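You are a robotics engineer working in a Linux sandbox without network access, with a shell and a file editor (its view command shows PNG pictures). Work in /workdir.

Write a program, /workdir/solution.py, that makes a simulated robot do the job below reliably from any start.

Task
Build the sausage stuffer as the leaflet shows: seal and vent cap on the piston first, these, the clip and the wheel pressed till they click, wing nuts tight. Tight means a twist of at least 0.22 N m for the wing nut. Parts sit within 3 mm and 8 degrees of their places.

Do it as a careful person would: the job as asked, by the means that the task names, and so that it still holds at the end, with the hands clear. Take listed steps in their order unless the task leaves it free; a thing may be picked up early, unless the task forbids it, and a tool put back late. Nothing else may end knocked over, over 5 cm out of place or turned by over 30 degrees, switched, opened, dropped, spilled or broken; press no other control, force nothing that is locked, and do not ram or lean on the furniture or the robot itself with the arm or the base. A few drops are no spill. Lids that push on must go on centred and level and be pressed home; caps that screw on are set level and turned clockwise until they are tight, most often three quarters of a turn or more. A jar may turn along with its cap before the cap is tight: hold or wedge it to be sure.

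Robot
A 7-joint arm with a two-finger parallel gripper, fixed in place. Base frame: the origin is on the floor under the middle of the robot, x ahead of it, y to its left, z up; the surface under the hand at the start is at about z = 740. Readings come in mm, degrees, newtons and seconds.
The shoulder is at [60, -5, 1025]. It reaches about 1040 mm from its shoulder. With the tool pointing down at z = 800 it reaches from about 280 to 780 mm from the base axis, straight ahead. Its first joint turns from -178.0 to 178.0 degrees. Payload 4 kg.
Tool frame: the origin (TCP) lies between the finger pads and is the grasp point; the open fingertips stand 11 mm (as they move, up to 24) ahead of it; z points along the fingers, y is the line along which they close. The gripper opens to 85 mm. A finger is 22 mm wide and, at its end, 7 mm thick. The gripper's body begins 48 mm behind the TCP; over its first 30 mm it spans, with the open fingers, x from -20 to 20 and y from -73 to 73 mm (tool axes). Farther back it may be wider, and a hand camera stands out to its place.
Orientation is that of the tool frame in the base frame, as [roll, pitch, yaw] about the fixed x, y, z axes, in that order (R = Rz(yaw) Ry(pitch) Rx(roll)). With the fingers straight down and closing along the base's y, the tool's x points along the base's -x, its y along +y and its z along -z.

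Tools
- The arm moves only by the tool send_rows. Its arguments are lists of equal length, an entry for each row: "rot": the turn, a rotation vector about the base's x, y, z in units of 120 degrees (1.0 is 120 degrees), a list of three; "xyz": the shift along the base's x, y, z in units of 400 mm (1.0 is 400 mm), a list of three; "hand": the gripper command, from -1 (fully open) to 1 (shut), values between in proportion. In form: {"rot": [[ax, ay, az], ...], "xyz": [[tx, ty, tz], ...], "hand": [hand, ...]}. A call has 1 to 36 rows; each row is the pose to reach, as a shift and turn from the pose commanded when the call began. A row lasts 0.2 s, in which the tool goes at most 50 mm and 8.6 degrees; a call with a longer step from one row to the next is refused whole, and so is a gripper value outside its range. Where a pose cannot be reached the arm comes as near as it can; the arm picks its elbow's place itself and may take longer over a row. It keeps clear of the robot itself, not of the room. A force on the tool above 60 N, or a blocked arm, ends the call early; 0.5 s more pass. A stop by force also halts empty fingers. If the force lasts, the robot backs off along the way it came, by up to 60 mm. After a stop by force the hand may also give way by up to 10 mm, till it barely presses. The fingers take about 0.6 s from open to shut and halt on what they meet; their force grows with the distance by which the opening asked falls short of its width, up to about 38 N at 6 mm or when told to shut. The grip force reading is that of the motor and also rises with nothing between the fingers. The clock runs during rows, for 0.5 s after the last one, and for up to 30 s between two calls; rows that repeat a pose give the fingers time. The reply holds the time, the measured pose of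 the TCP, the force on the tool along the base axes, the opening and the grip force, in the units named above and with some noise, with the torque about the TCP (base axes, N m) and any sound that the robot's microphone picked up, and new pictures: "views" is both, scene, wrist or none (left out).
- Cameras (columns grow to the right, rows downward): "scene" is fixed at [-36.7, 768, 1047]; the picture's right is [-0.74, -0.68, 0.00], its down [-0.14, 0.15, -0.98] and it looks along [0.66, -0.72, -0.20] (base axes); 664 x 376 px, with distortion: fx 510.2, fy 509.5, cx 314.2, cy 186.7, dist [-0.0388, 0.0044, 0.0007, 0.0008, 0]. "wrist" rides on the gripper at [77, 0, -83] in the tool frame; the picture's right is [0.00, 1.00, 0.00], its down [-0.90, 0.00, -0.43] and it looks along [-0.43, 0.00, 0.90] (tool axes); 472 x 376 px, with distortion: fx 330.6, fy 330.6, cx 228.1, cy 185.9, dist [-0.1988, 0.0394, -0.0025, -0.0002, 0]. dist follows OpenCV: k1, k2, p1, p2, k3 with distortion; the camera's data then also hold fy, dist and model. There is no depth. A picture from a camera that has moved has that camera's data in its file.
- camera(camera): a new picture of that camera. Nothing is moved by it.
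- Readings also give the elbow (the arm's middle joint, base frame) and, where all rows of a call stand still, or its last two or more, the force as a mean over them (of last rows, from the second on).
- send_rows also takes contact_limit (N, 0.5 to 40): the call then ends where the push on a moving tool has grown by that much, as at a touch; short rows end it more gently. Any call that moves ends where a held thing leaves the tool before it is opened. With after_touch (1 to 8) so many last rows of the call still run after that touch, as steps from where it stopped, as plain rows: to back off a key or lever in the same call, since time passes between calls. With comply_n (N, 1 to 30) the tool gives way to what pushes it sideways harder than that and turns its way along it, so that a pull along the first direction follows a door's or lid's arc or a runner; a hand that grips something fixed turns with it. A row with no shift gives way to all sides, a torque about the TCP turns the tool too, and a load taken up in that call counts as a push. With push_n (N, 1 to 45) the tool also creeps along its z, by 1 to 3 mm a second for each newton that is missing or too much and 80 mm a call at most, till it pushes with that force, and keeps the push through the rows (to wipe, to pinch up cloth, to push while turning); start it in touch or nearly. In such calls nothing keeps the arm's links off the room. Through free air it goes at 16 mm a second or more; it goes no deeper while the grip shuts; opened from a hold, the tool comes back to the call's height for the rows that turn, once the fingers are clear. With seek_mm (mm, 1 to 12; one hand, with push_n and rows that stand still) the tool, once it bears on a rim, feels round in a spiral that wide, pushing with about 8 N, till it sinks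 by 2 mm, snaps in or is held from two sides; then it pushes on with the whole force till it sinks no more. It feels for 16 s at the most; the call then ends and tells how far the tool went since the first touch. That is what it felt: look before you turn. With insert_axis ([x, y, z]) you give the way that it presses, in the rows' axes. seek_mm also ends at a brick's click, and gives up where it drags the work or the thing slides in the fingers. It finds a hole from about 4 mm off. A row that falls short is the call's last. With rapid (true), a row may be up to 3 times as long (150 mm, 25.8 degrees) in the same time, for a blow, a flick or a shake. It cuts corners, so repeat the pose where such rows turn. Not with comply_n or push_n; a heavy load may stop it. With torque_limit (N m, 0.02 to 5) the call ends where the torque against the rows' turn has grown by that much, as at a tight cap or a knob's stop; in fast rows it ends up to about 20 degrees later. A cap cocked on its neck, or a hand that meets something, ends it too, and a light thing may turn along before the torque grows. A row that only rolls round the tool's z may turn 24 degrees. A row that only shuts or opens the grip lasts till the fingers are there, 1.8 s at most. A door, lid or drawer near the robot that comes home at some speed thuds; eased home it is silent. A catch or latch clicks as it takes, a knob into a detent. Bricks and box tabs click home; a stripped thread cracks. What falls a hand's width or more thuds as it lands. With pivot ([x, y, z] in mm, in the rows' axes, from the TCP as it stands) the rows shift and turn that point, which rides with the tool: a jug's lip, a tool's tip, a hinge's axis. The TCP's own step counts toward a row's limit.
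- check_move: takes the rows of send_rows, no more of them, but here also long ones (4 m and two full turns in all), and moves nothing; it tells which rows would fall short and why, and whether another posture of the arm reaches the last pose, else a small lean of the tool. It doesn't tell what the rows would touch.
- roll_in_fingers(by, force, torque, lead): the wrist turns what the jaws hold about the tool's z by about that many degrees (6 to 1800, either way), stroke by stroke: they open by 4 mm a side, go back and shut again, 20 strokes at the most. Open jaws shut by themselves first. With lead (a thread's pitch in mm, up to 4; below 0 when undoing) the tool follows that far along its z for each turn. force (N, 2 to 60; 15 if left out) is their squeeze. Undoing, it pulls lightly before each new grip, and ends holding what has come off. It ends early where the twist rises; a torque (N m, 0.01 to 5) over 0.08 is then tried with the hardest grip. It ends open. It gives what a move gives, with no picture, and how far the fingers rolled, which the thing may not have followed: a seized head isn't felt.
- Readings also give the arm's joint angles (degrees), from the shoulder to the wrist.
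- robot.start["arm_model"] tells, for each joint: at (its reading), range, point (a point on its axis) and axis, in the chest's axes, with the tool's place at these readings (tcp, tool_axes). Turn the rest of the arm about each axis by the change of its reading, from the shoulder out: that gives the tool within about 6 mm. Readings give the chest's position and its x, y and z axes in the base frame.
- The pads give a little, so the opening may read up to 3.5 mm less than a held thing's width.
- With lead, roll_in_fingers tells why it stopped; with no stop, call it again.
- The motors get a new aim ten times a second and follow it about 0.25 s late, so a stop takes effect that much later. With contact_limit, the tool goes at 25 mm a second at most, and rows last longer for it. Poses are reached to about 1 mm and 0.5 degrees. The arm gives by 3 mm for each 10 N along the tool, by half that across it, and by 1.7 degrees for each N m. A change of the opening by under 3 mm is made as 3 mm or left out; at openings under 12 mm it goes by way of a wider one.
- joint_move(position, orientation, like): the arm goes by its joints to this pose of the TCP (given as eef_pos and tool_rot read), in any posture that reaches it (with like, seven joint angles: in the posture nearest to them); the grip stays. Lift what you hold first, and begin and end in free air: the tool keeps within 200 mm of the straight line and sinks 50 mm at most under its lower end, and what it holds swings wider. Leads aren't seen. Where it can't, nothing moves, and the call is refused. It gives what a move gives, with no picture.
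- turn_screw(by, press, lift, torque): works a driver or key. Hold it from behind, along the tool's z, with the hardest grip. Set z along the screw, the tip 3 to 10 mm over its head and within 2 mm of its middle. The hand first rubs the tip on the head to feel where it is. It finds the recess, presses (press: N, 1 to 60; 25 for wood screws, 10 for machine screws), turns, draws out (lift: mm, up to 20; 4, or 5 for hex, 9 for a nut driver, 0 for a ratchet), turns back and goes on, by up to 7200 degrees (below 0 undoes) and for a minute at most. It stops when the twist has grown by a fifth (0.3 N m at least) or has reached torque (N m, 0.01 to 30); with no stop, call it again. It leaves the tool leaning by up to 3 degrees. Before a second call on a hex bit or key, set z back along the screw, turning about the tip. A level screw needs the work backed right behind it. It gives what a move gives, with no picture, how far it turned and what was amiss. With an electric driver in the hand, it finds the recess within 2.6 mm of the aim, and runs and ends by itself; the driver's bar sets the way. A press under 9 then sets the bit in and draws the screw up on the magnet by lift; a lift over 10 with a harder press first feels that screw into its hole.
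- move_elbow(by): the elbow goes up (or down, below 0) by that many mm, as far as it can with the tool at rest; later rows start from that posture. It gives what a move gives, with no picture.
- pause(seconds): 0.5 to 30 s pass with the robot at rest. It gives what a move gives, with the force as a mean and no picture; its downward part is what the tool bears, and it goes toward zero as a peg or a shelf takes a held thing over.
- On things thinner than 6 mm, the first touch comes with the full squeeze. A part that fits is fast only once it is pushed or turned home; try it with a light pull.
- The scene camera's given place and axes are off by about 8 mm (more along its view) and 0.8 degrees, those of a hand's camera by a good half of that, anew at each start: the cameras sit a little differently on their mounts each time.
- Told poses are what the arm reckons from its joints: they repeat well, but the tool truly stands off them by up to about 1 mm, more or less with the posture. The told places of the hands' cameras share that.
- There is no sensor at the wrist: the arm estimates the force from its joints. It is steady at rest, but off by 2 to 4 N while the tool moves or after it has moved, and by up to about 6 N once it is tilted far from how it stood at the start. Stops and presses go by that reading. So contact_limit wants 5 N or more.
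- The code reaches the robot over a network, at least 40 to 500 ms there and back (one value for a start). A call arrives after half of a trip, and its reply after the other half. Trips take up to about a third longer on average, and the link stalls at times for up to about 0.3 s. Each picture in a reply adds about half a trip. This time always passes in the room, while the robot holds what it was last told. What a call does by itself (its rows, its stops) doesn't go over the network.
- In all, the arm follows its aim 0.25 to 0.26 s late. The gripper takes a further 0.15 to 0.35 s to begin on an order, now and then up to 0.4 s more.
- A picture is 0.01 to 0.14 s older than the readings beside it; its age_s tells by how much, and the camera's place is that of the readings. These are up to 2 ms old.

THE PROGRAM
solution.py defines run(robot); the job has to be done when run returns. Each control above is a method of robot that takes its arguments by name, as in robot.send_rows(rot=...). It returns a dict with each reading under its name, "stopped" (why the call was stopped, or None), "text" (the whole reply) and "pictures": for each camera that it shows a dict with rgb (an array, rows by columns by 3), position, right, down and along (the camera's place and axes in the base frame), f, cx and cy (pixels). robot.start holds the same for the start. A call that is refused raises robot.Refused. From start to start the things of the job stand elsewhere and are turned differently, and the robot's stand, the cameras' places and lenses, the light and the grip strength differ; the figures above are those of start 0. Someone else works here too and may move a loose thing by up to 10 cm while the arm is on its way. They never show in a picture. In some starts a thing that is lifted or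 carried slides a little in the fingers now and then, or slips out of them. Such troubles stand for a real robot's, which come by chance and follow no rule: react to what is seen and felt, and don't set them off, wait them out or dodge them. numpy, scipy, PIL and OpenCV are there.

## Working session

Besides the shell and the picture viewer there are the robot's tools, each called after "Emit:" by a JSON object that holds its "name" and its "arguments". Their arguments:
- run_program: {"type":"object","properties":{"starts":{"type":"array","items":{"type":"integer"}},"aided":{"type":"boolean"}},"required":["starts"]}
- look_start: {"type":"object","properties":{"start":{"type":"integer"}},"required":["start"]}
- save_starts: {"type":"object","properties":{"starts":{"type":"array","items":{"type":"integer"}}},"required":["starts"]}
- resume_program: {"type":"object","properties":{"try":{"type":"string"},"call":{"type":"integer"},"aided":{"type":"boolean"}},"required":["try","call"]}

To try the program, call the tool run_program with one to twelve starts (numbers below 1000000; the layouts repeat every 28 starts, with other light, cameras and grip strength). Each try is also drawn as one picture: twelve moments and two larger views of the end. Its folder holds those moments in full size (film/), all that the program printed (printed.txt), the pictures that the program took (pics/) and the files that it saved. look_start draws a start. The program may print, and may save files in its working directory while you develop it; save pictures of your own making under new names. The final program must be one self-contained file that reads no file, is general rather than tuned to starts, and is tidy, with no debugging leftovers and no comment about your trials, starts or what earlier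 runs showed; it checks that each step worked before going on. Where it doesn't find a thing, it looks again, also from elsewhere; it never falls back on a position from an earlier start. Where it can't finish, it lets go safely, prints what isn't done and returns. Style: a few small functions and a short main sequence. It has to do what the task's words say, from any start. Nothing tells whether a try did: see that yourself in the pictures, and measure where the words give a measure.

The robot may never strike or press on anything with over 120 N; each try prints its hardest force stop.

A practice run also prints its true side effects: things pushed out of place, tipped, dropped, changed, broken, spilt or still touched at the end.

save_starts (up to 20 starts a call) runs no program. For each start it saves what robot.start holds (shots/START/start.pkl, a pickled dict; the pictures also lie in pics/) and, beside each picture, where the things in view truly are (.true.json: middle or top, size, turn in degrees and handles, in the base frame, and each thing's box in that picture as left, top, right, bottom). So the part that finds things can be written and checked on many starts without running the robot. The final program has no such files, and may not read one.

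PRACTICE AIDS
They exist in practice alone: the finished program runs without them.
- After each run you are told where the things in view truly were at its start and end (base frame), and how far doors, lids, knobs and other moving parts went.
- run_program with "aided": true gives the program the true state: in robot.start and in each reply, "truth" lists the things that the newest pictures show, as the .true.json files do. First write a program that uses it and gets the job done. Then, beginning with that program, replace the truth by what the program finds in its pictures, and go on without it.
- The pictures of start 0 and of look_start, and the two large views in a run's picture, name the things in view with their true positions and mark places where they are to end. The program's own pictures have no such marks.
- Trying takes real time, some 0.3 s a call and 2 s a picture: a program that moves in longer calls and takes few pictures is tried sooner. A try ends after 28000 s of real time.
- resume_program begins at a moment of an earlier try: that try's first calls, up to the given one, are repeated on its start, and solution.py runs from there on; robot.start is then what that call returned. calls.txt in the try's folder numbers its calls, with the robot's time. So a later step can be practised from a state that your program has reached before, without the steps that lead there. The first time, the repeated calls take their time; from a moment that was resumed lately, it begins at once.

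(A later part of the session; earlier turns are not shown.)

```bash
cd /workdir; ls; ls src dev runs; wc -l src/*.py dev/*.py; cat build.sh; cat src/a_geometry.py
```

```text
__pycache__
build.sh
dev
embed.sh
pics
runs
shots
solution.py
src
start0
tmp
dev:
base.py
blob.py
cam.py
dbg.py
dims.py
dims2.py
dims3.py
e1.py
e2.py
e3.py
e4.py
feas.py
lay.py
lib.py
m.py
mont.py
o.py
truths.py
v.py
vis.py
x1.py
x2.py

runs:
002_start1
004_start11
005_start24
006_start4
007_start4
008_start4
009_start9
010_start9
011_start2
012_start2
013_start2
014_start2
014_start30
015_start30
016_start30
017_start30

src:
a_geometry.py
b_robot.py
c_parts.py
d_vision.py
e_plan.py
   142 src/a_geometry.py
   145 src/b_robot.py
    80 src/c_parts.py
    94 src/d_vision.py
    53 src/e_plan.py
   111 dev/base.py
     1 dev/blob.py
    24 dev/cam.py
    45 dev/dbg.py
    64 dev/dims.py
    39 dev/dims2.py
    14 dev/dims3.py
    10 dev/e1.py
    13 dev/e2.py
    26 dev/e3.py
    32 dev/e4.py
    22 dev/feas.py
    18 dev/lay.py
   559 dev/lib.py
    15 dev/m.py
    12 dev/mont.py
    15 dev/o.py
     7 dev/truths.py
    10 dev/v.py
    83 dev/vis.py
   119 dev/x1.py
    26 dev/x2.py
  1779 total
#!/bin/sh
# build.sh [addon]: solution.py from the sections, with a development add-on if given
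cd /workdir; cat src/*.py dev/dbg.py > dev/lib.py
if [ -n "$1" ]; then cat dev/lib.py "$@" > solution.py; else cat src/*.py > solution.py; fi
python3 -m py_compile solution.py
"""Builds the sausage stuffer: finds each part with the hand camera, carries it to its seat and checks it."""
from dataclasses import dataclass
from functools import cache
from itertools import product

import cv2
import numpy as np
from numpy.linalg import inv, norm
from scipy.spatial.transform import Rotation


class Trouble(Exception):
    """A step did not work out."""


# ---------------------------------------------------------------- poses (4 x 4; mm and degrees)

def frame(at=(0, 0, 0), rpy=(0, 0, 0)):
    pose = np.eye(4)
    pose[:3, :3], pose[:3, 3] = Rotation.from_euler('xyz', rpy, degrees=True).as_matrix(), at
    return pose


def twist(step):
    """The pose of a shift (first three numbers) and a rotation vector (last three)."""
    pose = np.eye(4)
    pose[:3, :3], pose[:3, 3] = Rotation.from_rotvec(step[3:], degrees=True).as_matrix(), step[:3]
    return pose


def change(old, new):
    """The shift and rotation vector, in base axes, that lead from one pose to another."""
    turn = Rotation.from_matrix(new[:3, :3] @ old[:3, :3].T).as_rotvec(degrees=True)
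    return np.r_[new[:3, 3] - old[:3, 3], turn]


def moved(pose, step):
    """The pose shifted, and turned about its own origin, in base axes."""
    new = twist(step) @ pose
    new[:3, 3] = pose[:3, 3] + step[:3]
    return new


def put(pose, points):
    return np.asarray(points) @ pose[:3, :3].T + pose[:3, 3]


def up(pose, height):
    return frame((0, 0, height)) @ pose


def spin(angle):
    return frame(rpy=(0, 0, angle))


def hand(yaw, tilt):
    """The fingers point down, tilted toward the heading yaw; the camera is on that side."""
    return frame(rpy=(180, -tilt, yaw))


def grid(*axes):
    return np.stack(np.meshgrid(*axes, indexing='ij'), -1)


# ---------------------------------------------------------------- shapes

def lathe(profile, at=(0, 0), sides=24, arc=(0, 360)):
    a = np.radians(np.linspace(*arc, sides + 1))
    return np.array([np.c_[at[0] + r * np.cos(a), at[1] + r * np.sin(a), 0 * a + z] for r, z in profile])


def tube(inner, outer, z0, z1, **more):
    return lathe([(inner, z0), (outer, z0), (outer, z1), (inner, z1), (inner, z0)], **more)


def prism(corners, z0, z1):
    rim = np.array([*corners, corners[0]], float)
    hub = 0 * rim + rim[:-1].mean(0)
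    return np.array([np.c_[xy, 0 * xy[:, 0] + z] for xy, z in ((hub, z0), (rim, z0), (rim, z1), (hub, z1))])


def box(x0, x1, y0, y1, z0, z1, r=0):
    (x0, x1), (y0, y1) = sorted((x0, x1)), sorted((y0, y1))
    centres = (x1 - r, y1 - r), (x0 + r, y1 - r), (x0 + r, y0 + r), (x1 - r, y0 + r)
    return prism([(x + r * np.cos(a), y + r * np.sin(a)) for k, (x, y) in enumerate(centres)
                  for a in (k + np.linspace(0, 1, 5 if r else 1)) * np.pi / 2], z0, z1)


def turned(solid, rpy, at=(0, 0, 0)):
    return put(frame(at, rpy), solid)


class Mesh:
    """Solids made of four-sided faces, which can tell their visible edges and what they hide."""

    def __init__(self, *solids):
        quads, edges, sides = [], [], []
        for solid in solids:
            q = np.stack([solid[:-1, :-1], solid[:-1, 1:], solid[1:, 1:], solid[1:, :-1]], 2)
            index = sum(map(len, quads)) + np.arange(q[..., 0, 0].size).reshape(q.shape[:2])
            quads.append(q.reshape(-1, 4, 3))
            edges += [q[:, :, :2].reshape(-1, 2, 3), q[:, :, ::3].reshape(-1, 2, 3)]
            sides += [np.c_[index.ravel(), np.roll(index, 1, axis).ravel()] for axis in (0, 1)]
        self.quads, self.edges, self.sides = np.vstack(quads), np.vstack(edges), np.vstack(sides)
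        self.corners = self.quads.reshape(-1, 3)
        normals = np.cross(self.quads[:, 2] - self.quads[:, 0], self.quads[:, 3] - self.quads[:, 1])
        self.normals = normals / norm(normals, axis=1, keepdims=True)
        self.lengths = norm(self.edges[:, 1] - self.edges[:, 0], axis=1)
        self.sharp = self.normals[self.sides].prod(1).sum(1) < 0.8

    @cache
    def surface(self, spacing):
        points = []
        for a, b, c, d in self.quads:
            spans = max(norm(b - a), norm(c - d)), max(norm(d - a), norm(c - b))
            s, t = grid(*(np.linspace(0, 1, int(span / spacing) + 2) for span in spans)).reshape(-1, 2, 1).swapaxes(0, 1)
            points.append((1 - t) * (a + s * (b - a)) + t * (d + s * (c - d)))
        return np.vstack(points)

    def facing(self, eye):
        return ((eye - self.quads[:, 0]) * self.normals).sum(1) > 0

    def outline(self, eye, spacing):
        """Points along the silhouette and the sharp edges that face the eye, and the edges' directions."""
        front = self.facing(eye)[self.sides]
        shown = np.flatnonzero((front[:, 0] != front[:, 1]) | self.sharp & front.any(1))
        ends = np.cumsum(self.lengths[shown])
        marks = np.arange(spacing / 2, ends[-1], spacing)
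        which = np.searchsorted(ends, marks)
        a, b = self.edges[shown[which]].swapaxes(0, 1)
        along = (b - a) / norm(b - a, axis=1, keepdims=True)
        return b - along * (ends[which] - marks)[:, None], along

    def hides(self, eye, points):
        front = self.facing(eye)
        rays, normals, points = self.quads[front] - eye, self.normals[front], points - eye
        behind = points @ normals.T < (normals * rays[:, 0]).sum(1) - 0.4
        for k in range(4):
            behind &= points @ np.cross(rays[:, k], rays[:, k - 1]).T >= -1e-3
        return behind.any(1)
```

```bash
cd /workdir; cat src/b_robot.py src/c_parts.py
```

```text
# ---------------------------------------------------------------- the robot

TABLE = 740
CRUISE = TABLE + 205                     # the hand and its load travel above this height
SHOULDER = np.array([60, 0, 1025])
UPPER_ARM, FOREARM, WRIST = 420.8, 314.4, 309.6
LENS, LENS_AXIS = np.array([77, 0, -83]), np.array([-0.43, 0, 0.903])
OPEN = 85


def fingertip(gap):
    """How far the fingertips stand ahead of the TCP at that opening."""
    return np.sqrt(57.15 ** 2 - (gap / 2 - 6.2) ** 2) - 33.15


@cache
def gripper(gap, whole=True):
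    """The hand in the tool frame; if not whole, only what the hand camera sees of it."""
    z, y = fingertip(gap), gap / 2
    outlines = [(11.3, [(y, z), (y, z - 38), (y + 7, z - 38), (y + 7, z)]),
                (11.3, [(y + 7, z - 1), (y + 7, z - 38), (y + 15, z - 34), (y + 13, z - 12)]),
                (14, [(y + 15, z - 33), (y + 4, z - 42), (y + 22, z - 58), (y + 32, z - 49)]),
                (20, [(y + 10, z - 37), (y + 1, z - 42), (8, -74), (19, -82), (y + 14, z - 47)]),
                (14, [(y + 32, z - 49), (y + 20, z - 52), (30, -90), (68, -92)])]
    fingers = [turned(prism(outline, -half, half), (90, 0, yaw)) for half, outline in outlines for yaw in (90, -90)]
    body = [box(-20, 20, -45, 45, -100, -50), box(-40, 40, -40, 40, -145, -100), box(-62, -28, -15, 15, -120, -82),
            box(35, 98, -16, 16, -125, -80), box(-46, 46, -46, 46, -355, -145), box(40, 80, -47, 47, -170, -135)]
    return Mesh(*fingers, *body * whole)


def wrist(pose):
    return put(pose, (0, 0, -WRIST)) - SHOULDER


def joints(pose):
    """The joint angles that reach the pose with the elbow up."""
    x, y, z = wrist(pose)
    span = np.clip(norm((x, y, z)), UPPER_ARM - FOREARM + 1, UPPER_ARM + FOREARM - 1)
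    swing = np.degrees(np.arctan2(y, x))
    bend = np.degrees(np.arccos((span ** 2 - UPPER_ARM ** 2 - FOREARM ** 2) / (2 * UPPER_ARM * FOREARM)))
    lean = np.degrees(np.arctan2(np.hypot(x, y), z)
                      - np.arccos((span ** 2 + UPPER_ARM ** 2 - FOREARM ** 2) / (2 * span * UPPER_ARM)))
    rest = frame(rpy=(0, lean + bend, swing)).T @ pose
    a, b, c = Rotation.from_matrix(rest[:3, :3]).as_euler('ZYZ', degrees=True)
    if abs(a) > 90:
        a, b, c = a - np.copysign(180, a), -b, c + 180
    return np.array([swing, lean, 0, bend, -a, b, 180 - c % 360])


def posture(q):
    """The pose of the tool at these joint angles."""
    upper = frame(SHOULDER, (0, q[1], q[0])) @ frame((0, 0, UPPER_ARM), (0, 0, -q[2]))
    lower = frame(rpy=(0, q[3], 0)) @ frame((0, 0, FOREARM), (0, 0, -q[4]))
    return upper @ lower @ frame(rpy=(0, q[5], 0)) @ frame((0, 0, WRIST), (0, 0, 180 - q[6]))


def strain(pose):
    """How near the pose is to the arm's limits; 1 or more is out of reach."""
    q = joints(pose)
    return max(abs(q[3] - 81) / 59, abs(q[5]) / 110, abs(q[6]) / 160)


def cruising(pose, load=None):
    """The pose raised until the hand and its load (points in the tool frame) are above all parts."""
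    points = gripper(0).corners if load is None else np.vstack([gripper(0).corners, load])
    return up(pose, max(0, CRUISE - put(pose, points)[:, 2].min()))


def drawn_in(pose):
    """The pose drawn toward the robot as far as the arm's length demands."""
    x, y, z = wrist(pose)
    excess = max(0, 1 - np.sqrt(722 ** 2 - z ** 2) / np.hypot(x, y))
    return frame((-x * excess, -y * excess, 0)) @ pose


class Arm:
    """Moves the robot; all steps are reckoned from the measured pose."""

    def __init__(self, robot):
        self.robot, self.opening, self.load, self.clicks = robot, OPEN, None, 0
        self.note(robot.start)

    def note(self, reply):
        self.reply, self.pose, self.gap = reply, frame(reply['eef_pos'], reply['tool_rot']), reply['finger_gap']
        self.force = np.array(reply.get('mean force', reply['contact_force']))
        self.clicks += any(sound in reply.get('heard', '') for sound in ('snap', 'click'))
        if 'left the tool' not in (reply['stopped'] or ''):
            return reply['stopped']
        if self.load is not None:
            raise Trouble('it slipped out of the fingers')

    def rows(self, steps, **options):
        steps = np.array(steps, float)
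        return self.note(self.robot.send_rows(xyz=(steps[:, :3] / 400).tolist(), rot=(steps[:, 3:] / 120).tolist(),
                                              hand=[1 - 2 * self.opening / OPEN] * len(steps), **options))

    def shift(self, step, pace=40, **options):
        """Goes straight by that step, at most pace mm a row; tells why it stopped early, if so."""
        count = int(max(norm(step[:3]) / pace, norm(step[3:]) / 6)) + 1
        for done in range(0, count, 34):
            marks = np.arange(1, min(34, count - done) + 1)
            if self.rows(np.outer([*marks, marks[-1]], step) / count, **options):
                return self.reply['stopped']

    def move(self, pose, within=3, **options):
        for _ in range(3):
            if self.shift(change(self.pose, pose), **options):
                raise Trouble('the hand met something')
            if norm(change(self.pose, pose)) < within:
                return
        if norm(change(self.pose, pose)) > 5:
            raise Trouble('a pose was out of reach')

    def hop(self, pose, like):
        angles = Rotation.from_matrix(pose[:3, :3]).as_euler('xyz', degrees=True)
        if self.note(self.robot.joint_move(position=pose[:3, 3].tolist(), orientation=angles.tolist(), like=like.tolist())):
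            raise Trouble('the arm met something')

    def travel(self, pose):
        """Goes straight up, across by the joints, and straight down to the pose."""
        start, end = (drawn_in(cruising(p, self.load)) for p in (self.pose, pose))
        if start[2, 3] > self.pose[2, 3] + 2:
            self.move(start)
        now, then = np.array(self.reply['joint angles']), joints(end)
        hops = int(np.max(np.abs(then - now) / (45, 35, 60, 45, 50, 40, 170))) + 1
        for q in np.linspace(now, then, hops + 1)[1:-1]:
            self.hop(drawn_in(cruising(posture(q), self.load)), q)
        self.hop(end, then)
        self.move(pose)

    def grip(self, opening):
        self.opening = min(opening, OPEN)
        self.rows(np.zeros((3, 6)))

    def bear(self, force, free):
        """Pushes straight down with that force, or until something clicks; free is the reading in free air."""
        clicks = self.clicks
        for _ in range(14):
            excess = self.force - free - (0, 0, force)
            if self.clicks > clicks or abs(excess[2]) < 1.5:
                break
            step = np.clip(excess * (0.2, 0.2, 0.6), (-1, -1, -4), (1, 1, 6))
            self.rows([[*step, 0, 0, 0]] * 3)


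# ---------------------------------------------------------------- the kit

@dataclass(eq=False)
class Grip:
    pose: np.ndarray                     # of the tool, in the part's frame
    width: float
    cost: float


def grips(width, spot, depth, yaws, tilts, rest=np.eye(4)):
    """Grips on a resting part whose pads reach down to the spot (turned by the yaw) and bear on depth mm above it."""
    pad = grid(np.arange(-11, 12), [0], fingertip(width) - np.arange(38)).reshape(-1, 3)
    found = []
    for yaw, tilt in product(yaws, tilts):
        points = put(hand(0, tilt), pad)
        low = points[:, 2].min()
        x, y, _ = points[points[:, 2] < low + depth].mean(0)
        pose = inv(rest) @ spin(yaw) @ frame(np.subtract(spot, (x, y, low))) @ hand(0, tilt)
        found.append(Grip(pose, width, abs(tilt - tilts[0]) / 40))
    return found


@dataclass(eq=False)
class Part:
    name: str
    mesh: Mesh
    rest: np.ndarray                     # its pose when it lies at the table's origin
    grips: list                          # grips that can seat it
    turns: int = 1                       # how many times a full turn brings it back onto itself
    host: 'Part' = None
    seat: np.ndarray = None              # its place in the host's frame
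    entry: float = 0                     # how far above its seat it is still clear of everything
    short: float = 0                     # how far above its seat the fingers have to let go of it


ROUND = range(0, 360, 15)
UPRIGHT = np.eye(4)
CAP_REST, NOZZLE_REST = frame((8, 0, 6.3), (0, -90, 0)), frame((0, 0, 15.7), (8, 0, 0))
WING = (7, 2), (13.4, 5.1), (17.9, 14.8), (16.4, 18.9), (10.9, 18.5), (7, 10.7)

STAND = Part('stand', Mesh(
    box(-84.1, 84.1, -69.7, 51.1, 2.3, 13.1, 13), tube(40, 44.2, 13.1, 23, sides=40, arc=(-71, 251)),
    box(-10.1, 10.1, -69.7, -56.2, 13.1, 22.3),
    *(solid for s in (1, -1) for solid in (
        box(s * 16.8, s * 21.9, -63.5, -47.6, 13.1, 49.3), box(s * 12.8, s * 16.8, -50.3, -47.6, 13.1, 44.3),
        box(s * 10.4, s * 16.8, -63.5, -56.2, 13.1, 44.3),
        lathe([(0, 13.1), (7, 13.1), (7, 141.6), (3.8, 141.6), (3.8, 169), (0, 169)], (s * 62, 0))))),
    UPRIGHT, grips(44, (-55.5, 0, 22), 26, [90], (25, 35, 15, 45)))
PISTON = Part('piston', Mesh(
    lathe([(0, 0), (35.3, 0), (35.3, 8.4), (27.9, 8.4), (27.9, 19.1), (0, 19.1)], sides=48),
    lathe([(0, 19.1), (5.8, 19.1), (5.8, 152.3), (4.1, 152.3), (4.1, 164), (0, 164)]),
    tube(0, 2.8, 19.1, 27, at=(19.4, 0))[:4]),
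    UPRIGHT, grips(11.6, (0, 0, 124), 28, ROUND, (15, 0, 30, 45)), 1, STAND, frame((0, 0, 19)), 112)
SEAL = Part('seal', Mesh(tube(29.9, 35.3, 0, 9.5, sides=48)),
            UPRIGHT, [g for y in (32.5, -32.5) for g in grips(5.4, (0, y, 3), 6.5, ROUND, [50])], 24, PISTON, frame((0, 0, 9)), 160, 8.5)
CAP = Part('vent cap', Mesh(lathe([(0, 10), (3.2, 10), (3.2, 0), (6.3, 0), (6.3, 15), (5.3, 16), (0, 16)])),
           CAP_REST, grips(12.6, (-4, 0, 1.2), 8, [0], (55,), CAP_REST)
           + grips(12.6, (4.5, 0, 1.2), 8, [180], (-42,), CAP_REST), 24, PISTON, frame((19.4, 0, 20)), 10, 4)
BARREL = Part('barrel', Mesh(
    tube(36, 39, 108, 115, sides=48), turned(tube(7, 10.7, 37, 49.7), (90, 0, 0), (0, 0, 18)),
    lathe([(0, 0), (38.6, 0), (38.6, 108), (0, 108)], sides=48)),
    UPRIGHT, grips(78, (0, 0, 87), 28, ROUND, (0, 15, 30, 45)), 1, STAND, frame((0, 0, 14)), 40)
NOZZLE = Part('nozzle', Mesh(
    turned(box(-15.7, 15.7, -15.5, 15.5, -1.9, 1.9), (90, 0, 0)),
    turned(lathe([(0, 1.9), (9.6, 1.9), (6.7, 70), (0, 70)]), (90, 0, 0))),
    NOZZLE_REST, grips(17.6, (-29, 0, 3), 14, [90], (25, 35, 45), NOZZLE_REST), 1, STAND, frame((0, -53.3, 31.5)), 36)
CLIP = Part('clip', Mesh(box(-25.5, 25.5, -7.8, 7.8, 12, 16.2), *(box(s * 23, s * 25.5, -7.8, 7.8, 0, 12) for s in (1, -1))),
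            UPRIGHT, grips(51.5, (0, 0, 2), 14, (90, 270), (35, 45)), 2, STAND, frame((0, -55.5, 39)), 15)
CROSSHEAD = Part('crosshead', Mesh(
    box(-76, 76, -13.8, 13.8, 0, 14, 9), tube(7.2, 12.9, 14, 22),
    *(tube(4.5, 4.51, 14, 14.01, at=(x, 0), sides=16) for x in (62, -62))),
    UPRIGHT, grips(27.6, (0, 0, 3), 11, (0, 180), (0, 15, 30)), 2, STAND, frame((0, 0, 142)), 42)
NUTS = [Part('wing nut', Mesh(lathe([(4, 0), (7.7, 0), (7.2, 10.7), (4, 10.7), (4, 0)]),
                              *(turned(prism(WING, -1.6, 1.6), (90, 0, yaw)) for yaw in (0, 180))),
             UPRIGHT, grips(15.2, (0, 0, 2), 9, (0, 180), [0]), 24, STAND, frame((x, 0, 156)), 16) for x in (62, -62)]
WHEEL = Part('wheel', Mesh(tube(0, 12, 0, 13.5)[:4], lathe([(0, 13.5), (29, 13.5), (29, 22.5), (0, 25)], sides=12)),
             UPRIGHT, grips(56, (0, 0, 10), 12, range(15, 360, 30), (0, 15, 30)), 12, PISTON, frame((0, 0, 152)), 14)
KIT = [STAND, SEAL, CAP, BARREL, NOZZLE, CLIP, PISTON, CROSSHEAD, *NUTS, WHEEL]
```

```bash
cd /workdir; cat src/d_vision.py src/e_plan.py
```

```text
# ---------------------------------------------------------------- pictures

class Shot:
    """A picture of the hand camera, with the pose and opening of the hand that took it."""

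    def __init__(self, picture, tool, gap, mount):
        self.picture, self.tool, self.gap = picture, tool, gap
        self.image = cv2.GaussianBlur(picture['rgb'].astype(np.float32), (0, 0), 0.7)
        self.camera = np.eye(4)
        self.camera[:3] = np.transpose([picture[key] for key in ('right', 'down', 'along', 'position')])
        self.camera = self.camera @ mount

    def pixels(self, points):
        """Where points of the camera's frame lie in the picture."""
        x, y = np.moveaxis(np.clip(points[..., :2] / np.maximum(points[..., 2:], 1), -1.2, 1.2), -1, 0)
        p, (k1, k2, p1, p2, _) = self.picture, self.picture['dist']
        r = x * x + y * y
        gain = 1 + k1 * r + k2 * r * r
        return np.stack([p['cx'] + p['f'] * (x * gain + 2 * p1 * x * y + p2 * (r + 2 * x * x)),
                         p['cy'] + p['fy'] * (y * gain + p1 * (r + 2 * y * y) + 2 * p2 * x * y)], -1)

    def shows(self, pixels):
        return ((pixels > 3) & (pixels < np.array(self.image.shape[1::-1]) - 4)).all(-1)

    def edges(self, part, pose, others):
        """The part's visible edge points, their pixels and the edges' normals in the picture."""
        view = inv(self.camera) @ pose
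        eye = inv(view)[:3, 3]
        scale = norm(eye) / self.picture['f']
        points, along = part.mesh.outline(eye, 3 * scale)
        pixels = self.pixels(put(view, points))
        along = self.pixels(put(view, points + along * scale)) - pixels
        seen = self.shows(pixels) & (norm(along, axis=1) > 0.3)
        blinds = [(gripper(round(self.gap), False), self.tool)]
        blinds += [(other.mesh, at) for other, at in {**others, part: pose}.items() if other is not BARREL]
        for mesh, at in blinds:
            seen[seen] = ~mesh.hides(put(inv(at), self.camera[:3, 3]), put(inv(at) @ pose, points[seen]))
        return points[seen], pixels[seen], along[seen, ::-1] * (1, -1) / norm(along[seen], axis=1, keepdims=True)

    def sample(self, image, pixels):
        return cv2.remap(image, pixels.astype(np.float32), None, cv2.INTER_CUBIC, borderMode=cv2.BORDER_REPLICATE)

    def seek(self, pixels, normals, reach):
        """How far along each normal the likeliest edge lies, and how strong it is."""
        marks = np.arange(-reach - 1, reach + 1.1, 0.5)
        lines = pixels[:, None] + marks[:, None] * normals[:, None]
        shade = sum(self.sample(self.image, lines + normals[:, None, ::-1] * (side, -side)) for side in (-1.2, 0, 1.2)) / 3
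        slope = norm(shade[:, 2:] - shade[:, :-2], axis=2) / np.sqrt(shade[:, 1:-1].mean(2).clip(0) + 20)
        a, b, c, marks = slope[:, :-2], slope[:, 1:-1], slope[:, 2:], marks[2:-2]
        merit = np.where((b >= a) & (b > c), np.sqrt(b) * np.exp(-(marks / reach) ** 2), 0)
        best = np.arange(len(pixels)), merit.argmax(1)
        a, b, c = a[best], b[best], c[best]
        return marks[best[1]] + (a - c) / np.minimum(a - 2 * b + c, -1e-6) / 4, np.where(merit[best] > 0, b, 0)


def fit(part, shots, place, spread, reaches, others):
    """Finds the numbers x, each about zero within its spread, at which the part's edges at the pose place(x, shot)
    lie on those of the pictures. Also tells what share of its edges were found there."""
    x, spread = np.zeros(len(spread)), np.array(spread, float)
    for reach in reaches:
        rows = [np.zeros((0, len(x) + 2))]
        for shot in shots:
            points, pixels, normals = shot.edges(part, place(x * spread, shot), others)
            if len(points):
                nudged = (inv(shot.camera) @ place((x + dx) * spread, shot) for dx in np.eye(len(x)) / 100)
                slopes = [100 * ((shot.pixels(put(view, points)) - pixels) * normals).sum(1) for view in nudged]
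                rows.append(np.column_stack([*slopes, *shot.seek(pixels, normals, reach)]))
        *slopes, offsets, strengths = np.vstack(rows).T
        slopes, trust, step = np.array(slopes), np.minimum(strengths / 0.6, 1) ** 2, 0 * x
        for k in range(6):
            weights = trust / (1 + ((offsets - step @ slopes) / (reach / (3 + k) + 0.15)) ** 2) / 4
            step = np.linalg.solve(slopes * weights @ slopes.T + np.eye(len(x)), slopes * weights @ offsets - x)
        x += step
    return x * spread, (trust * np.exp(-(offsets - step @ slopes) ** 2)).sum() / (len(trust) + 10)


SLIDING = 20, 20, 0, 0, 0, 20            # how a part can be off on the table: along x, y, z and about them
FINE = 6, 4, 3, 2, 2


def align(part, pose, shots, others, spread=SLIDING, reaches=FINE):
    """The pose near the given one that the pictures show, and how well they show it (0 to 1)."""
    step, match = fit(part, shots, lambda x, shot: moved(pose, x), spread, reaches, others)
    return moved(pose, step), match


def calibrate(pose, shots):
    """The stand's pose, and the error in the camera's told place, from views of the stand."""
    def place(x, shot):
        return shot.camera @ inv(twist(x[6:])) @ inv(shot.camera) @ moved(pose, x[:6])
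    x, match = fit(STAND, shots, place, SLIDING + (8, 8, 8, 1, 1, 1), (14, 12, 10, 8, 6, 4, 3, 2, 2), {})
    return moved(pose, x[:6]), twist(x[6:]), match


# ---------------------------------------------------------------- room to move

CORNER, CELLS = np.array([-500, -700]), (1700, 1800)         # of the height maps, whose cells are 1 mm wide


def cells(points):
    return tuple(np.clip((points[:, :2] - CORNER).round().astype(int), 0, np.subtract(CELLS, 1)).T)


class Room:
    """Height maps of the table with the given parts on it: one with a tight margin, one with a wide one."""

    def __init__(self, clutter, poses):
        heights = clutter.copy()
        for part, pose in poses.items():
            points = put(pose, part.mesh.surface(1.5))
            np.maximum.at(heights, cells(points), points[:, 2].astype(np.float32))
        self.tight = cv2.dilate(heights, cv2.getStructuringElement(cv2.MORPH_ELLIPSE, (7, 7)))
        self.wide = cv2.dilate(heights, np.ones((25, 25)))

    def cost(self, pose, opening, load=None):
        """How awkward it is to bring the hand straight down to the pose; infinite if it cannot be done."""
        if strain(pose) >= 1:
            return np.inf
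        worst = max(strain(between(pose, cruising(pose, load), share)) for share in (0, 0.3, 0.6, 1))
        points = put(pose, gripper(round(opening)).surface(6))
        where = cells(points)
        if worst >= 1 or (points[:, 2] < self.tight[where]).any():
            return np.inf
        return worst ** 6 + np.sqrt((points[:, 2] < self.wide[where] + 8).sum()) / 30


def between(old, new, share):
    return moved(old, change(old, new) * share)


def best(options, cost):
    """The cheapest of the options, or None if none is possible."""
    costs = [cost(option) for option in options]
    return options[np.argmin(costs)] if np.isfinite(min(costs)) else None


def viewpoint(room, target, distance, yaw, tilt):
    """A pose from which the hand camera faces the target, as near to the wish as there is room for."""
    heading = np.degrees(np.arctan2(target[1], target[0] - SHOULDER[0]))
    wishes = product((0, 30, -30, 60, -60, 120, -120), (0, 15, -15, 30, -30, 45), (0, 40, 90))
    for turn, lean, back in sorted(wishes, key=lambda wish: norm(np.divide(wish, (30, 15, 50)))):
        pose = frame(target) @ hand(heading + yaw + turn, tilt + lean) @ frame(-LENS - LENS_AXIS * (distance + back))
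        if room.cost(up(pose, -15), OPEN) < 1 and strain(pose) < 1:
            return pose
    raise Trouble('there is no room to look')
```

```bash
cd /workdir; cat dev/dbg.py dev/x1.py dev/x2.py
```

```text
# ======== development helpers
import pickle, time, json
TRUE_NAME={'stand':'stuffer stand','piston':'stuffer piston','seal':'piston seal','vent cap':'vent cap','barrel':'stuffer barrel','nozzle':'stuffing nozzle','clip':'nozzle clip','crosshead':'stuffer crosshead','wing nut':'wing nut','wheel':'hand wheel'}
def true_poses(T):
    out={}
    for p in KIT:
        c=[t for t in T if t['name']==TRUE_NAME[p.name]]
        if p in NUTS: c=sorted(c,key=lambda t:t['centre'][1])[NUTS.index(p):]
        if not c: continue
        t=c[0]; off={'stand':9,'barrel':5.5,'nozzle':33.7}.get(p.name,0)
        out[p]=frame((*t['centre'][:2],TABLE),(0,0,t['yaw']))@frame((0,off,0))@p.rest
    return out
def true_clutter(T):
    H=np.full(CELLS,TABLE,np.float32)
    for t in T:
        if t['name']=='stuffer stand':
            x,y=(np.array(t['centre'][:2])-CORNER).astype(int); H[x+150:x+300,y-215:y+215]=1005
        elif t['name'] not in TRUE_NAME.values() and t['name']!='leaflet':
            x,y=(np.array(t['centre'][:2])-CORNER).astype(int); r=int(max(t['size'][:2])/2); H[x-r:x+r,y-r:y+r]=t['foot_top_z'][1]
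    return H
def fmt(T): return '[%.1f %.1f %.1f | %.1f %.1f %.1f]'%(*T[:3,3],*Rotation.from_matrix(T[:3,:3]).as_euler('xyz',degrees=True))
KNOWN={'t','eef_pos','tool_rot','contact_force','ft_torque','finger_gap','gripper_force','stopped','text','pictures','truth','joint angles','elbow','chest position','chest axes','arm_model',"joints allow a turn about the tool's z of"}
def show(o,tag=''):
    print(tag,'t',o['t'],o['eef_pos'],o['tool_rot'],'F',o['contact_force'],'T',o['ft_torque'],'gap',o['finger_gap'],'gf',o['gripper_force'],o['stopped'] or '',{k:v for k,v in o.items() if k not in KNOWN} or '')
def tell(o,*names):
    for t in o.get('truth',[]):
        if any(TRUE_NAME[n]==t['name'] for n in names): print('   true',{k:v for k,v in t.items() if k not in('box','size')})
def overlay(shot,poses,scale=2,only=None):
    im=(255*(shot.picture['rgb'][:,:,::-1]/255.)**.75).astype(np.uint8); im=cv2.resize(im,None,fx=scale,fy=scale,interpolation=cv2.INTER_CUBIC)
    for p,T in poses.items():
        if only and p not in only: continue
        for u in shot.edges(p,T,poses)[1]: cv2.circle(im,tuple(np.round((u+.5)*scale-.5).astype(int)),0,(255,255,0),2 if scale>2 else 1)
    return im
def tile(ims,cols,f='/workdir/tmp/a.png'):
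    H=max(i.shape[0] for i in ims);W=max(i.shape[1] for i in ims)
    ims=[np.pad(i,((0,H-i.shape[0]+2),(0,W-i.shape[1]+2),(0,0))) for i in ims]
    while len(ims)%cols: ims.append(np.zeros_like(ims[0]))
    cv2.imwrite(f,np.vstack([np.hstack(ims[i:i+cols]) for i in range(0,len(ims),cols)]))
_note=Arm.note
def note(self,o):
    if getattr(self,'aim',None): print('  e',change(self.aim(0),frame(o['eef_pos'],o['tool_rot'])).round(1),'F',o.get('mean force',o['contact_force']),o['gripper_force'],o['finger_gap'],o.get('heard',''),(o['stopped'] or '')[:40])
    elif o['stopped'] or 'out of reach' in o['text'] or 'heard' in o: show(o,'STOP')
    return _note(self,o)
Arm.note=note; Arm.aim=None

DOWN=np.array([0,0,-1.,0,0,0])
class Bench:
    def __init__(self, robot):
        self.robot=robot; self.arm=Arm(robot); self.mount=np.eye(4); self.n=0; self.log=[]
        T=self.T=robot.start['truth']; self.poses=true_poses(T); self.clutter=true_clutter(T); self.done=[]
    def riders(self,part): return [p for p in self.done if p.host is part]
    def others(self,part): return {p:T for p,T in self.poses.items() if p is not part and p not in self.riders(part)}
    def room(self,part=None): return Room(self.clutter,self.others(part))
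    def place(self,part,pose):
        self.poses[part]=pose
        for p in self.riders(part): self.place(p,pose@p.seat)
    def shoot(self,tag=''):
        o=self.robot.camera(camera='wrist'); self.o=o
        s=Shot(o['pictures']['wrist'],self.arm.pose,self.arm.gap,self.mount); return s
    def save(self,s,tag,only=None):
        self.n+=1; cv2.imwrite('v%02d_%s.png'%(self.n,tag.replace(' ','')),overlay(s,self.poses,2,only))
        self.log.append(dict(tag=tag,pic=s.picture,tool=s.tool,gap=s.gap,mount=self.mount,poses={KIT.index(p):T for p,T in self.poses.items()},truth=self.o.get('truth')))
        pickle.dump(self.log,open('log.pkl','wb'))
    def look(self,target,dist,yaw,tilt):
        self.arm.travel(viewpoint(self.room(),target,dist,yaw,tilt)); return self.shoot()
    def calib(self):
        c=put(self.poses[STAND],(0,-10,60))
        S=[self.look(c,d,y,t) for d,y,t in ((290,90,20),(290,0,0),(250,0,55),(250,-60,45),(290,-90,20))]
        self.poses[STAND],self.mount,m=calibrate(self.poses[STAND],S); print('calib',fmt(self.poses[STAND]),change(np.eye(4),self.mount).round(2),m)
    def find(self,part):
        s=self.look(put(self.poses[part],part.mesh.corners.mean(0)),200,0,30)
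        T=true_poses(self.o['truth']); old=T[part] if part not in NUTS else min([T[n] for n in NUTS if n in T],key=lambda t:norm(t-self.poses[part]))
        T,m=align(part,old,[s],self.others(part)); print('find',part.name,fmt(T),'vs truth',change(old,T).round(1),'match %.2f'%m); self.place(part,T); self.save(s,'find'+part.name,[part])
    def costs(self,part,room,pose,grips,slack=14):
        return np.array([room.cost(pose@g.pose,min(OPEN,g.width+slack),put(inv(g.pose),part.mesh.corners)) for g in grips])
    def seat_costs(self,part,room):
        return np.array([self.costs(part,room,up(self.poses[part.host],part.short)@part.seat@spin(360*k/part.turns),part.grips,8) for k in range(part.turns)])
    def pick(self,part,grip):
        arm=self.arm; arm.grip(grip.width+20)
        arm.travel(up(self.poses[part]@grip.pose,50))
        s=self.shoot(); T,m=align(part,self.poses[part],[s],self.others(part)); print('pre',part.name,change(self.poses[part],T).round(1),'match %.2f'%m); self.place(part,T); self.save(s,'pre'+part.name,[part])
        arm.move(up(T@grip.pose,10),contact_limit=15); arm.move(T@grip.pose,.6,contact_limit=10); show(arm.reply,'at'); print('   err',change(T@grip.pose,arm.pose).round(1))
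        arm.grip(max(0,grip.width-8)); show(arm.reply,'gripped')
        self.held=inv(grip.pose); arm.load=put(self.held,part.mesh.corners)
        arm.move(up(arm.pose,30)); show(arm.reply,'lifted'); self.inhand(part,'lifted')
    def inhand(self,part,tag):
        s=self.shoot(); self.place(part,self.arm.pose@self.held)
        x,m=fit(part,[s],lambda x,s:s.tool@twist(x)@self.held,(2,.3,2,1,4,1),(8,6,4,3,2,2),self.others(part)); print('inhand',part.name,x.round(1),'match %.2f'%m)
        self.held=twist(x)@self.held; self.place(part,self.arm.pose@self.held); self.save(s,tag+part.name,[part,part.host]); tell(self.o,part.name); print('   est',fmt(self.poses[part]))
        return s
    def drop(self,part):
        arm=self.arm; self.place(part,arm.pose@self.held); arm.grip(arm.gap+12); arm.load=None; show(arm.reply,'released'); arm.move(up(arm.pose,50))
        s=self.shoot(); self.save(s,'after'+part.name,[part]); tell(self.o,part.name,part.host.name)
    def stage(self,part):
        room=self.room(part); pk=part.grips+EXTRA.get(part,[])
        a=self.costs(part,room,self.poses[part],pk); b=self.seat_costs(part,room).min(0)
        A=[(g,c) for g,c in zip(pk,a) if c<9]; B=[(g,c) for g,c in zip(part.grips,b) if c<9]; print('stage',len(A),len(B))
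        r=np.abs(part.mesh.corners[:,:2]).max()
        free=cv2.distanceTransform((room.tight<=TABLE).astype(np.uint8),cv2.DIST_L2,5)
        sp=grid(np.arange(420,700,20),np.arange(-50,560,20)).reshape(-1,2); sp=sp[free[cells(sp)]>r+35]
        sp=sp[np.argsort(np.abs(norm(sp-SHOULDER[:2],axis=1)-560)+.2*norm(sp-self.poses[part][:2,3],axis=1))]
        for p in sp[:40:4]:
            opts=[]
            for y in ROUND:
                S=frame((*p,TABLE),(0,0,y))@part.rest
                cb=(self.costs(part,room,S,[g for g,c in B])+[c+g.cost for g,c in B]).min()
                if cb<9:
                    ca=self.costs(part,room,S,[g for g,c in A])+[c+g.cost for g,c in A]; opts.append((ca.min()+2*cb,S,A[ca.argmin()][0]))
            if opts and min(o[0] for o in opts)<20: break
        c,S,g=min(opts,key=lambda o:o[0]); print('stage at',fmt(S),c)
        self.pick(part,g); arm=self.arm; arm.travel(up(S@inv(self.held),10)); self.inhand(part,'stage')
        arm.move(up(S@inv(self.held),5)); arm.shift(DOWN*5.5,1,contact_limit=6); show(arm.reply,'set'); self.drop(part)
    def fetch(self,part):
        for k in range(3):
            self.find(part); room=self.room(part)
            c=self.seat_costs(part,room)+self.costs(part,room,self.poses[part],part.grips)+[g.cost for g in part.grips]
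            if c.min()<9: break
            self.stage(part)
        k,i=np.unravel_index(c.argmin(),c.shape); g=part.grips[i]; seat=part.seat@spin(360*k/part.turns); print('plan',part.name,k,i,c.min())
        self.pick(part,g); arm=self.arm; host=part.host
        aim=lambda h:up(self.poses[host]@seat@inv(self.held),h)
        arm.travel(aim(part.entry+6)); 
        for h in ([part.entry+6,25] if part is SEAL else [part.entry+6]):
            arm.move(aim(h))
            s=self.inhand(part,'hover'); T,m=align(host,self.poses[host],[s],self.others(host),(2,2,0,0,0,1),(4,3,2,2)); print('host',change(self.poses[host],T).round(1),'match %.2f'%m); self.place(host,T)
            arm.move(aim(h),.4)
        return aim
    def probe(self,part,aim,step,limit,deep):
        arm=self.arm
        for k in range(60):
            st=arm.shift(DOWN*step,1); e=change(aim(0),arm.pose); o=arm.reply
            print('  e',e.round(1),'F',o['contact_force'],o['gripper_force'],o['finger_gap'],{k:v for k,v in o.items() if k not in KNOWN and k!='mean force'} or '')
            if st or o['contact_force'][2]>limit or e[2]<deep: break
    def install(self,part,*a,**k):
        for n in range(6):
            try: return self.install1(part,*a,**k)
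            except Trouble as e:
                print('TROUBLE',e); self.arm.aim=None; self.arm.load=None; self.arm.move(up(self.arm.pose,30)); self.arm.grip(85); self.shoot(); tell(self.o,part.name)
                T=true_poses(self.o['truth'])
                if part in T and part not in NUTS: self.place(part,T[part])
    def install1(self,part,limit=30,start=12):
        aim=self.fetch(part); arm=self.arm; free=arm.force; c0=arm.clicks; arm.aim=aim
        st=arm.shift(change(arm.pose,aim(part.short-3)),2,contact_limit=6); show(arm.reply,'lowered'); print('  e',change(aim(0),arm.pose).round(1),'free',free)
        arm.bear(limit,free); self.shoot(); tell(self.o,part.name,part.host.name); arm.bear(1,free); arm.aim=None
        T=arm.pose; self.drop(part); self.done.append(part)
        if part in (SEAL,CAP,CLIP,WHEEL) and arm.clicks==c0: self.tamp(part,T)
        self.place(part,self.poses[part.host]@part.seat)
        pickle.dump((self.mount,{KIT.index(p):T for p,T in self.poses.items()},[KIT.index(p) for p in self.done],self.T),open('state_%d.pkl'%KIT.index(part),'wb')); print('STATE',part.name,arm.reply['t'])
    def tamp(self,part,T):
        arm=self.arm; gap=59 if part is SEAL else 0; host=part.host
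        R=T.copy(); R[:3,3]=0
        if part is SEAL: R=hand(np.degrees(np.arctan2(T[1,3],T[0,3]-60)),56)
        c=min((put(R,(x,0,fingertip(gap))) for x in (11,-11)),key=lambda p:p[2]); aim=lambda h:up(frame(put(self.poses[host]@part.seat,(0,0,part.mesh.corners[:,2].max()))-c)@R,h)
        arm.move(cruising(arm.pose)); arm.grip(gap); arm.travel(aim(25)); s=self.shoot(); self.place(part,self.poses[host]@part.seat)
        T,m=align(host,self.poses[host],[s],self.poses,(5,5,0,0,0,1),(12,8,6,4,3,2,2)); print('host',change(self.poses[host],T).round(1),'match %.2f'%m); self.place(host,T)
        self.save(s,'pretamp',[part,host]); tell(self.o,part.name,'piston'); arm.move(aim(12),.5); free=arm.force; arm.aim=aim
        arm.shift(change(arm.pose,aim(-3)),2,contact_limit=6); arm.bear(35,free); arm.bear(1,free); arm.aim=None
        arm.move(aim(50)); s=self.shoot(); self.save(s,'tamped',[part]); tell(self.o,part.name,'piston')
EXTRA={CAP:grips(12.6,(0,0,1.5),9,(0,180),(0,20,40),CAP_REST),CLIP:grips(15.6,(0,0,3),13,(0,180),(0,20,40))+grips(51.5,(0,0,2),14,(90,270),(0,15))}
def run(robot):
    b=Bench(robot); b.calib()
    b.install(SEAL,4); b.install(CAP,4)
    b.install(BARREL,10); b.install(NOZZLE,10); b.install(CLIP,33); b.install(PISTON,20); b.install(CROSSHEAD,10)

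def restore(b,blob):
    b.mount,P,D,T=pickle.loads(blob); b.T=T; b.poses={KIT[i]:t for i,t in P.items()}; b.done=[KIT[i] for i in D]; b.clutter=true_clutter(T); b.arm.opening=b.arm.gap
_init=Bench.__init__
def init(self,robot):
    self.robot=robot; self.arm=Arm(robot); self.n=0; self.log=[]; restore(self,BLOB)
Bench.__init__=init
def brief(b,tag):
    o=b.arm.reply; b.shoot(); t=max([t for t in b.o['truth'] if t['name']=='wing nut' and norm(np.subtract(t['centre'][:2],o['eef_pos'][:2]))<20],key=lambda t:t['centre'][2])
    print(tag,o['eef_pos'],o['tool_rot'],'j7',o['joint angles'][6],'F',o['contact_force'],'T',o['ft_torque'],o['finger_gap'],o.get('heard',''),(o['stopped'] or '')[:60],'|',t['foot_top_z'][0],t['yaw'],t['tilt'])
def screw(b,part,mode):
    aim=b.fetch(part); arm=b.arm; free=arm.force
    arm.shift(change(arm.pose,aim(-2)),2,contact_limit=6); arm.bear(4,free); brief(b,'on')
    arm.load=None
    for k in range(16):
        a=max(10,arm.reply['joint angles'][6]+90); n=int(abs(a)/12)+1
        st=arm.rows([[0,0,0,0,0,-a*i/n] for i in range(1,n+1)],torque_limit=.2,**({'push_n':5} if mode==0 else {})); brief(b,'stroke %.0f'%a)
        if st: break
        arm.grip(46); arm.rows([[0,0,0,0,0,20*i] for i in range(1,10)]); arm.grip(5)
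    for k in range(8):
        arm.rows([[0,0,0,0,0,-2]]*3); brief(b,'more')
        if arm.reply['ft_torque'][2]>.45: break
    arm.grip(46); brief(b,'open'); arm.move(up(arm.pose,50)); s=b.shoot(); b.save(s,'nut',[part]); b.done.append(part); b.place(part,b.poses[STAND]@part.seat)
def run(robot):
    b=Bench(robot); b.place(PISTON,b.poses[STAND]@PISTON.seat)
    screw(b,NUTS[0],0); screw(b,NUTS[1],1)
```

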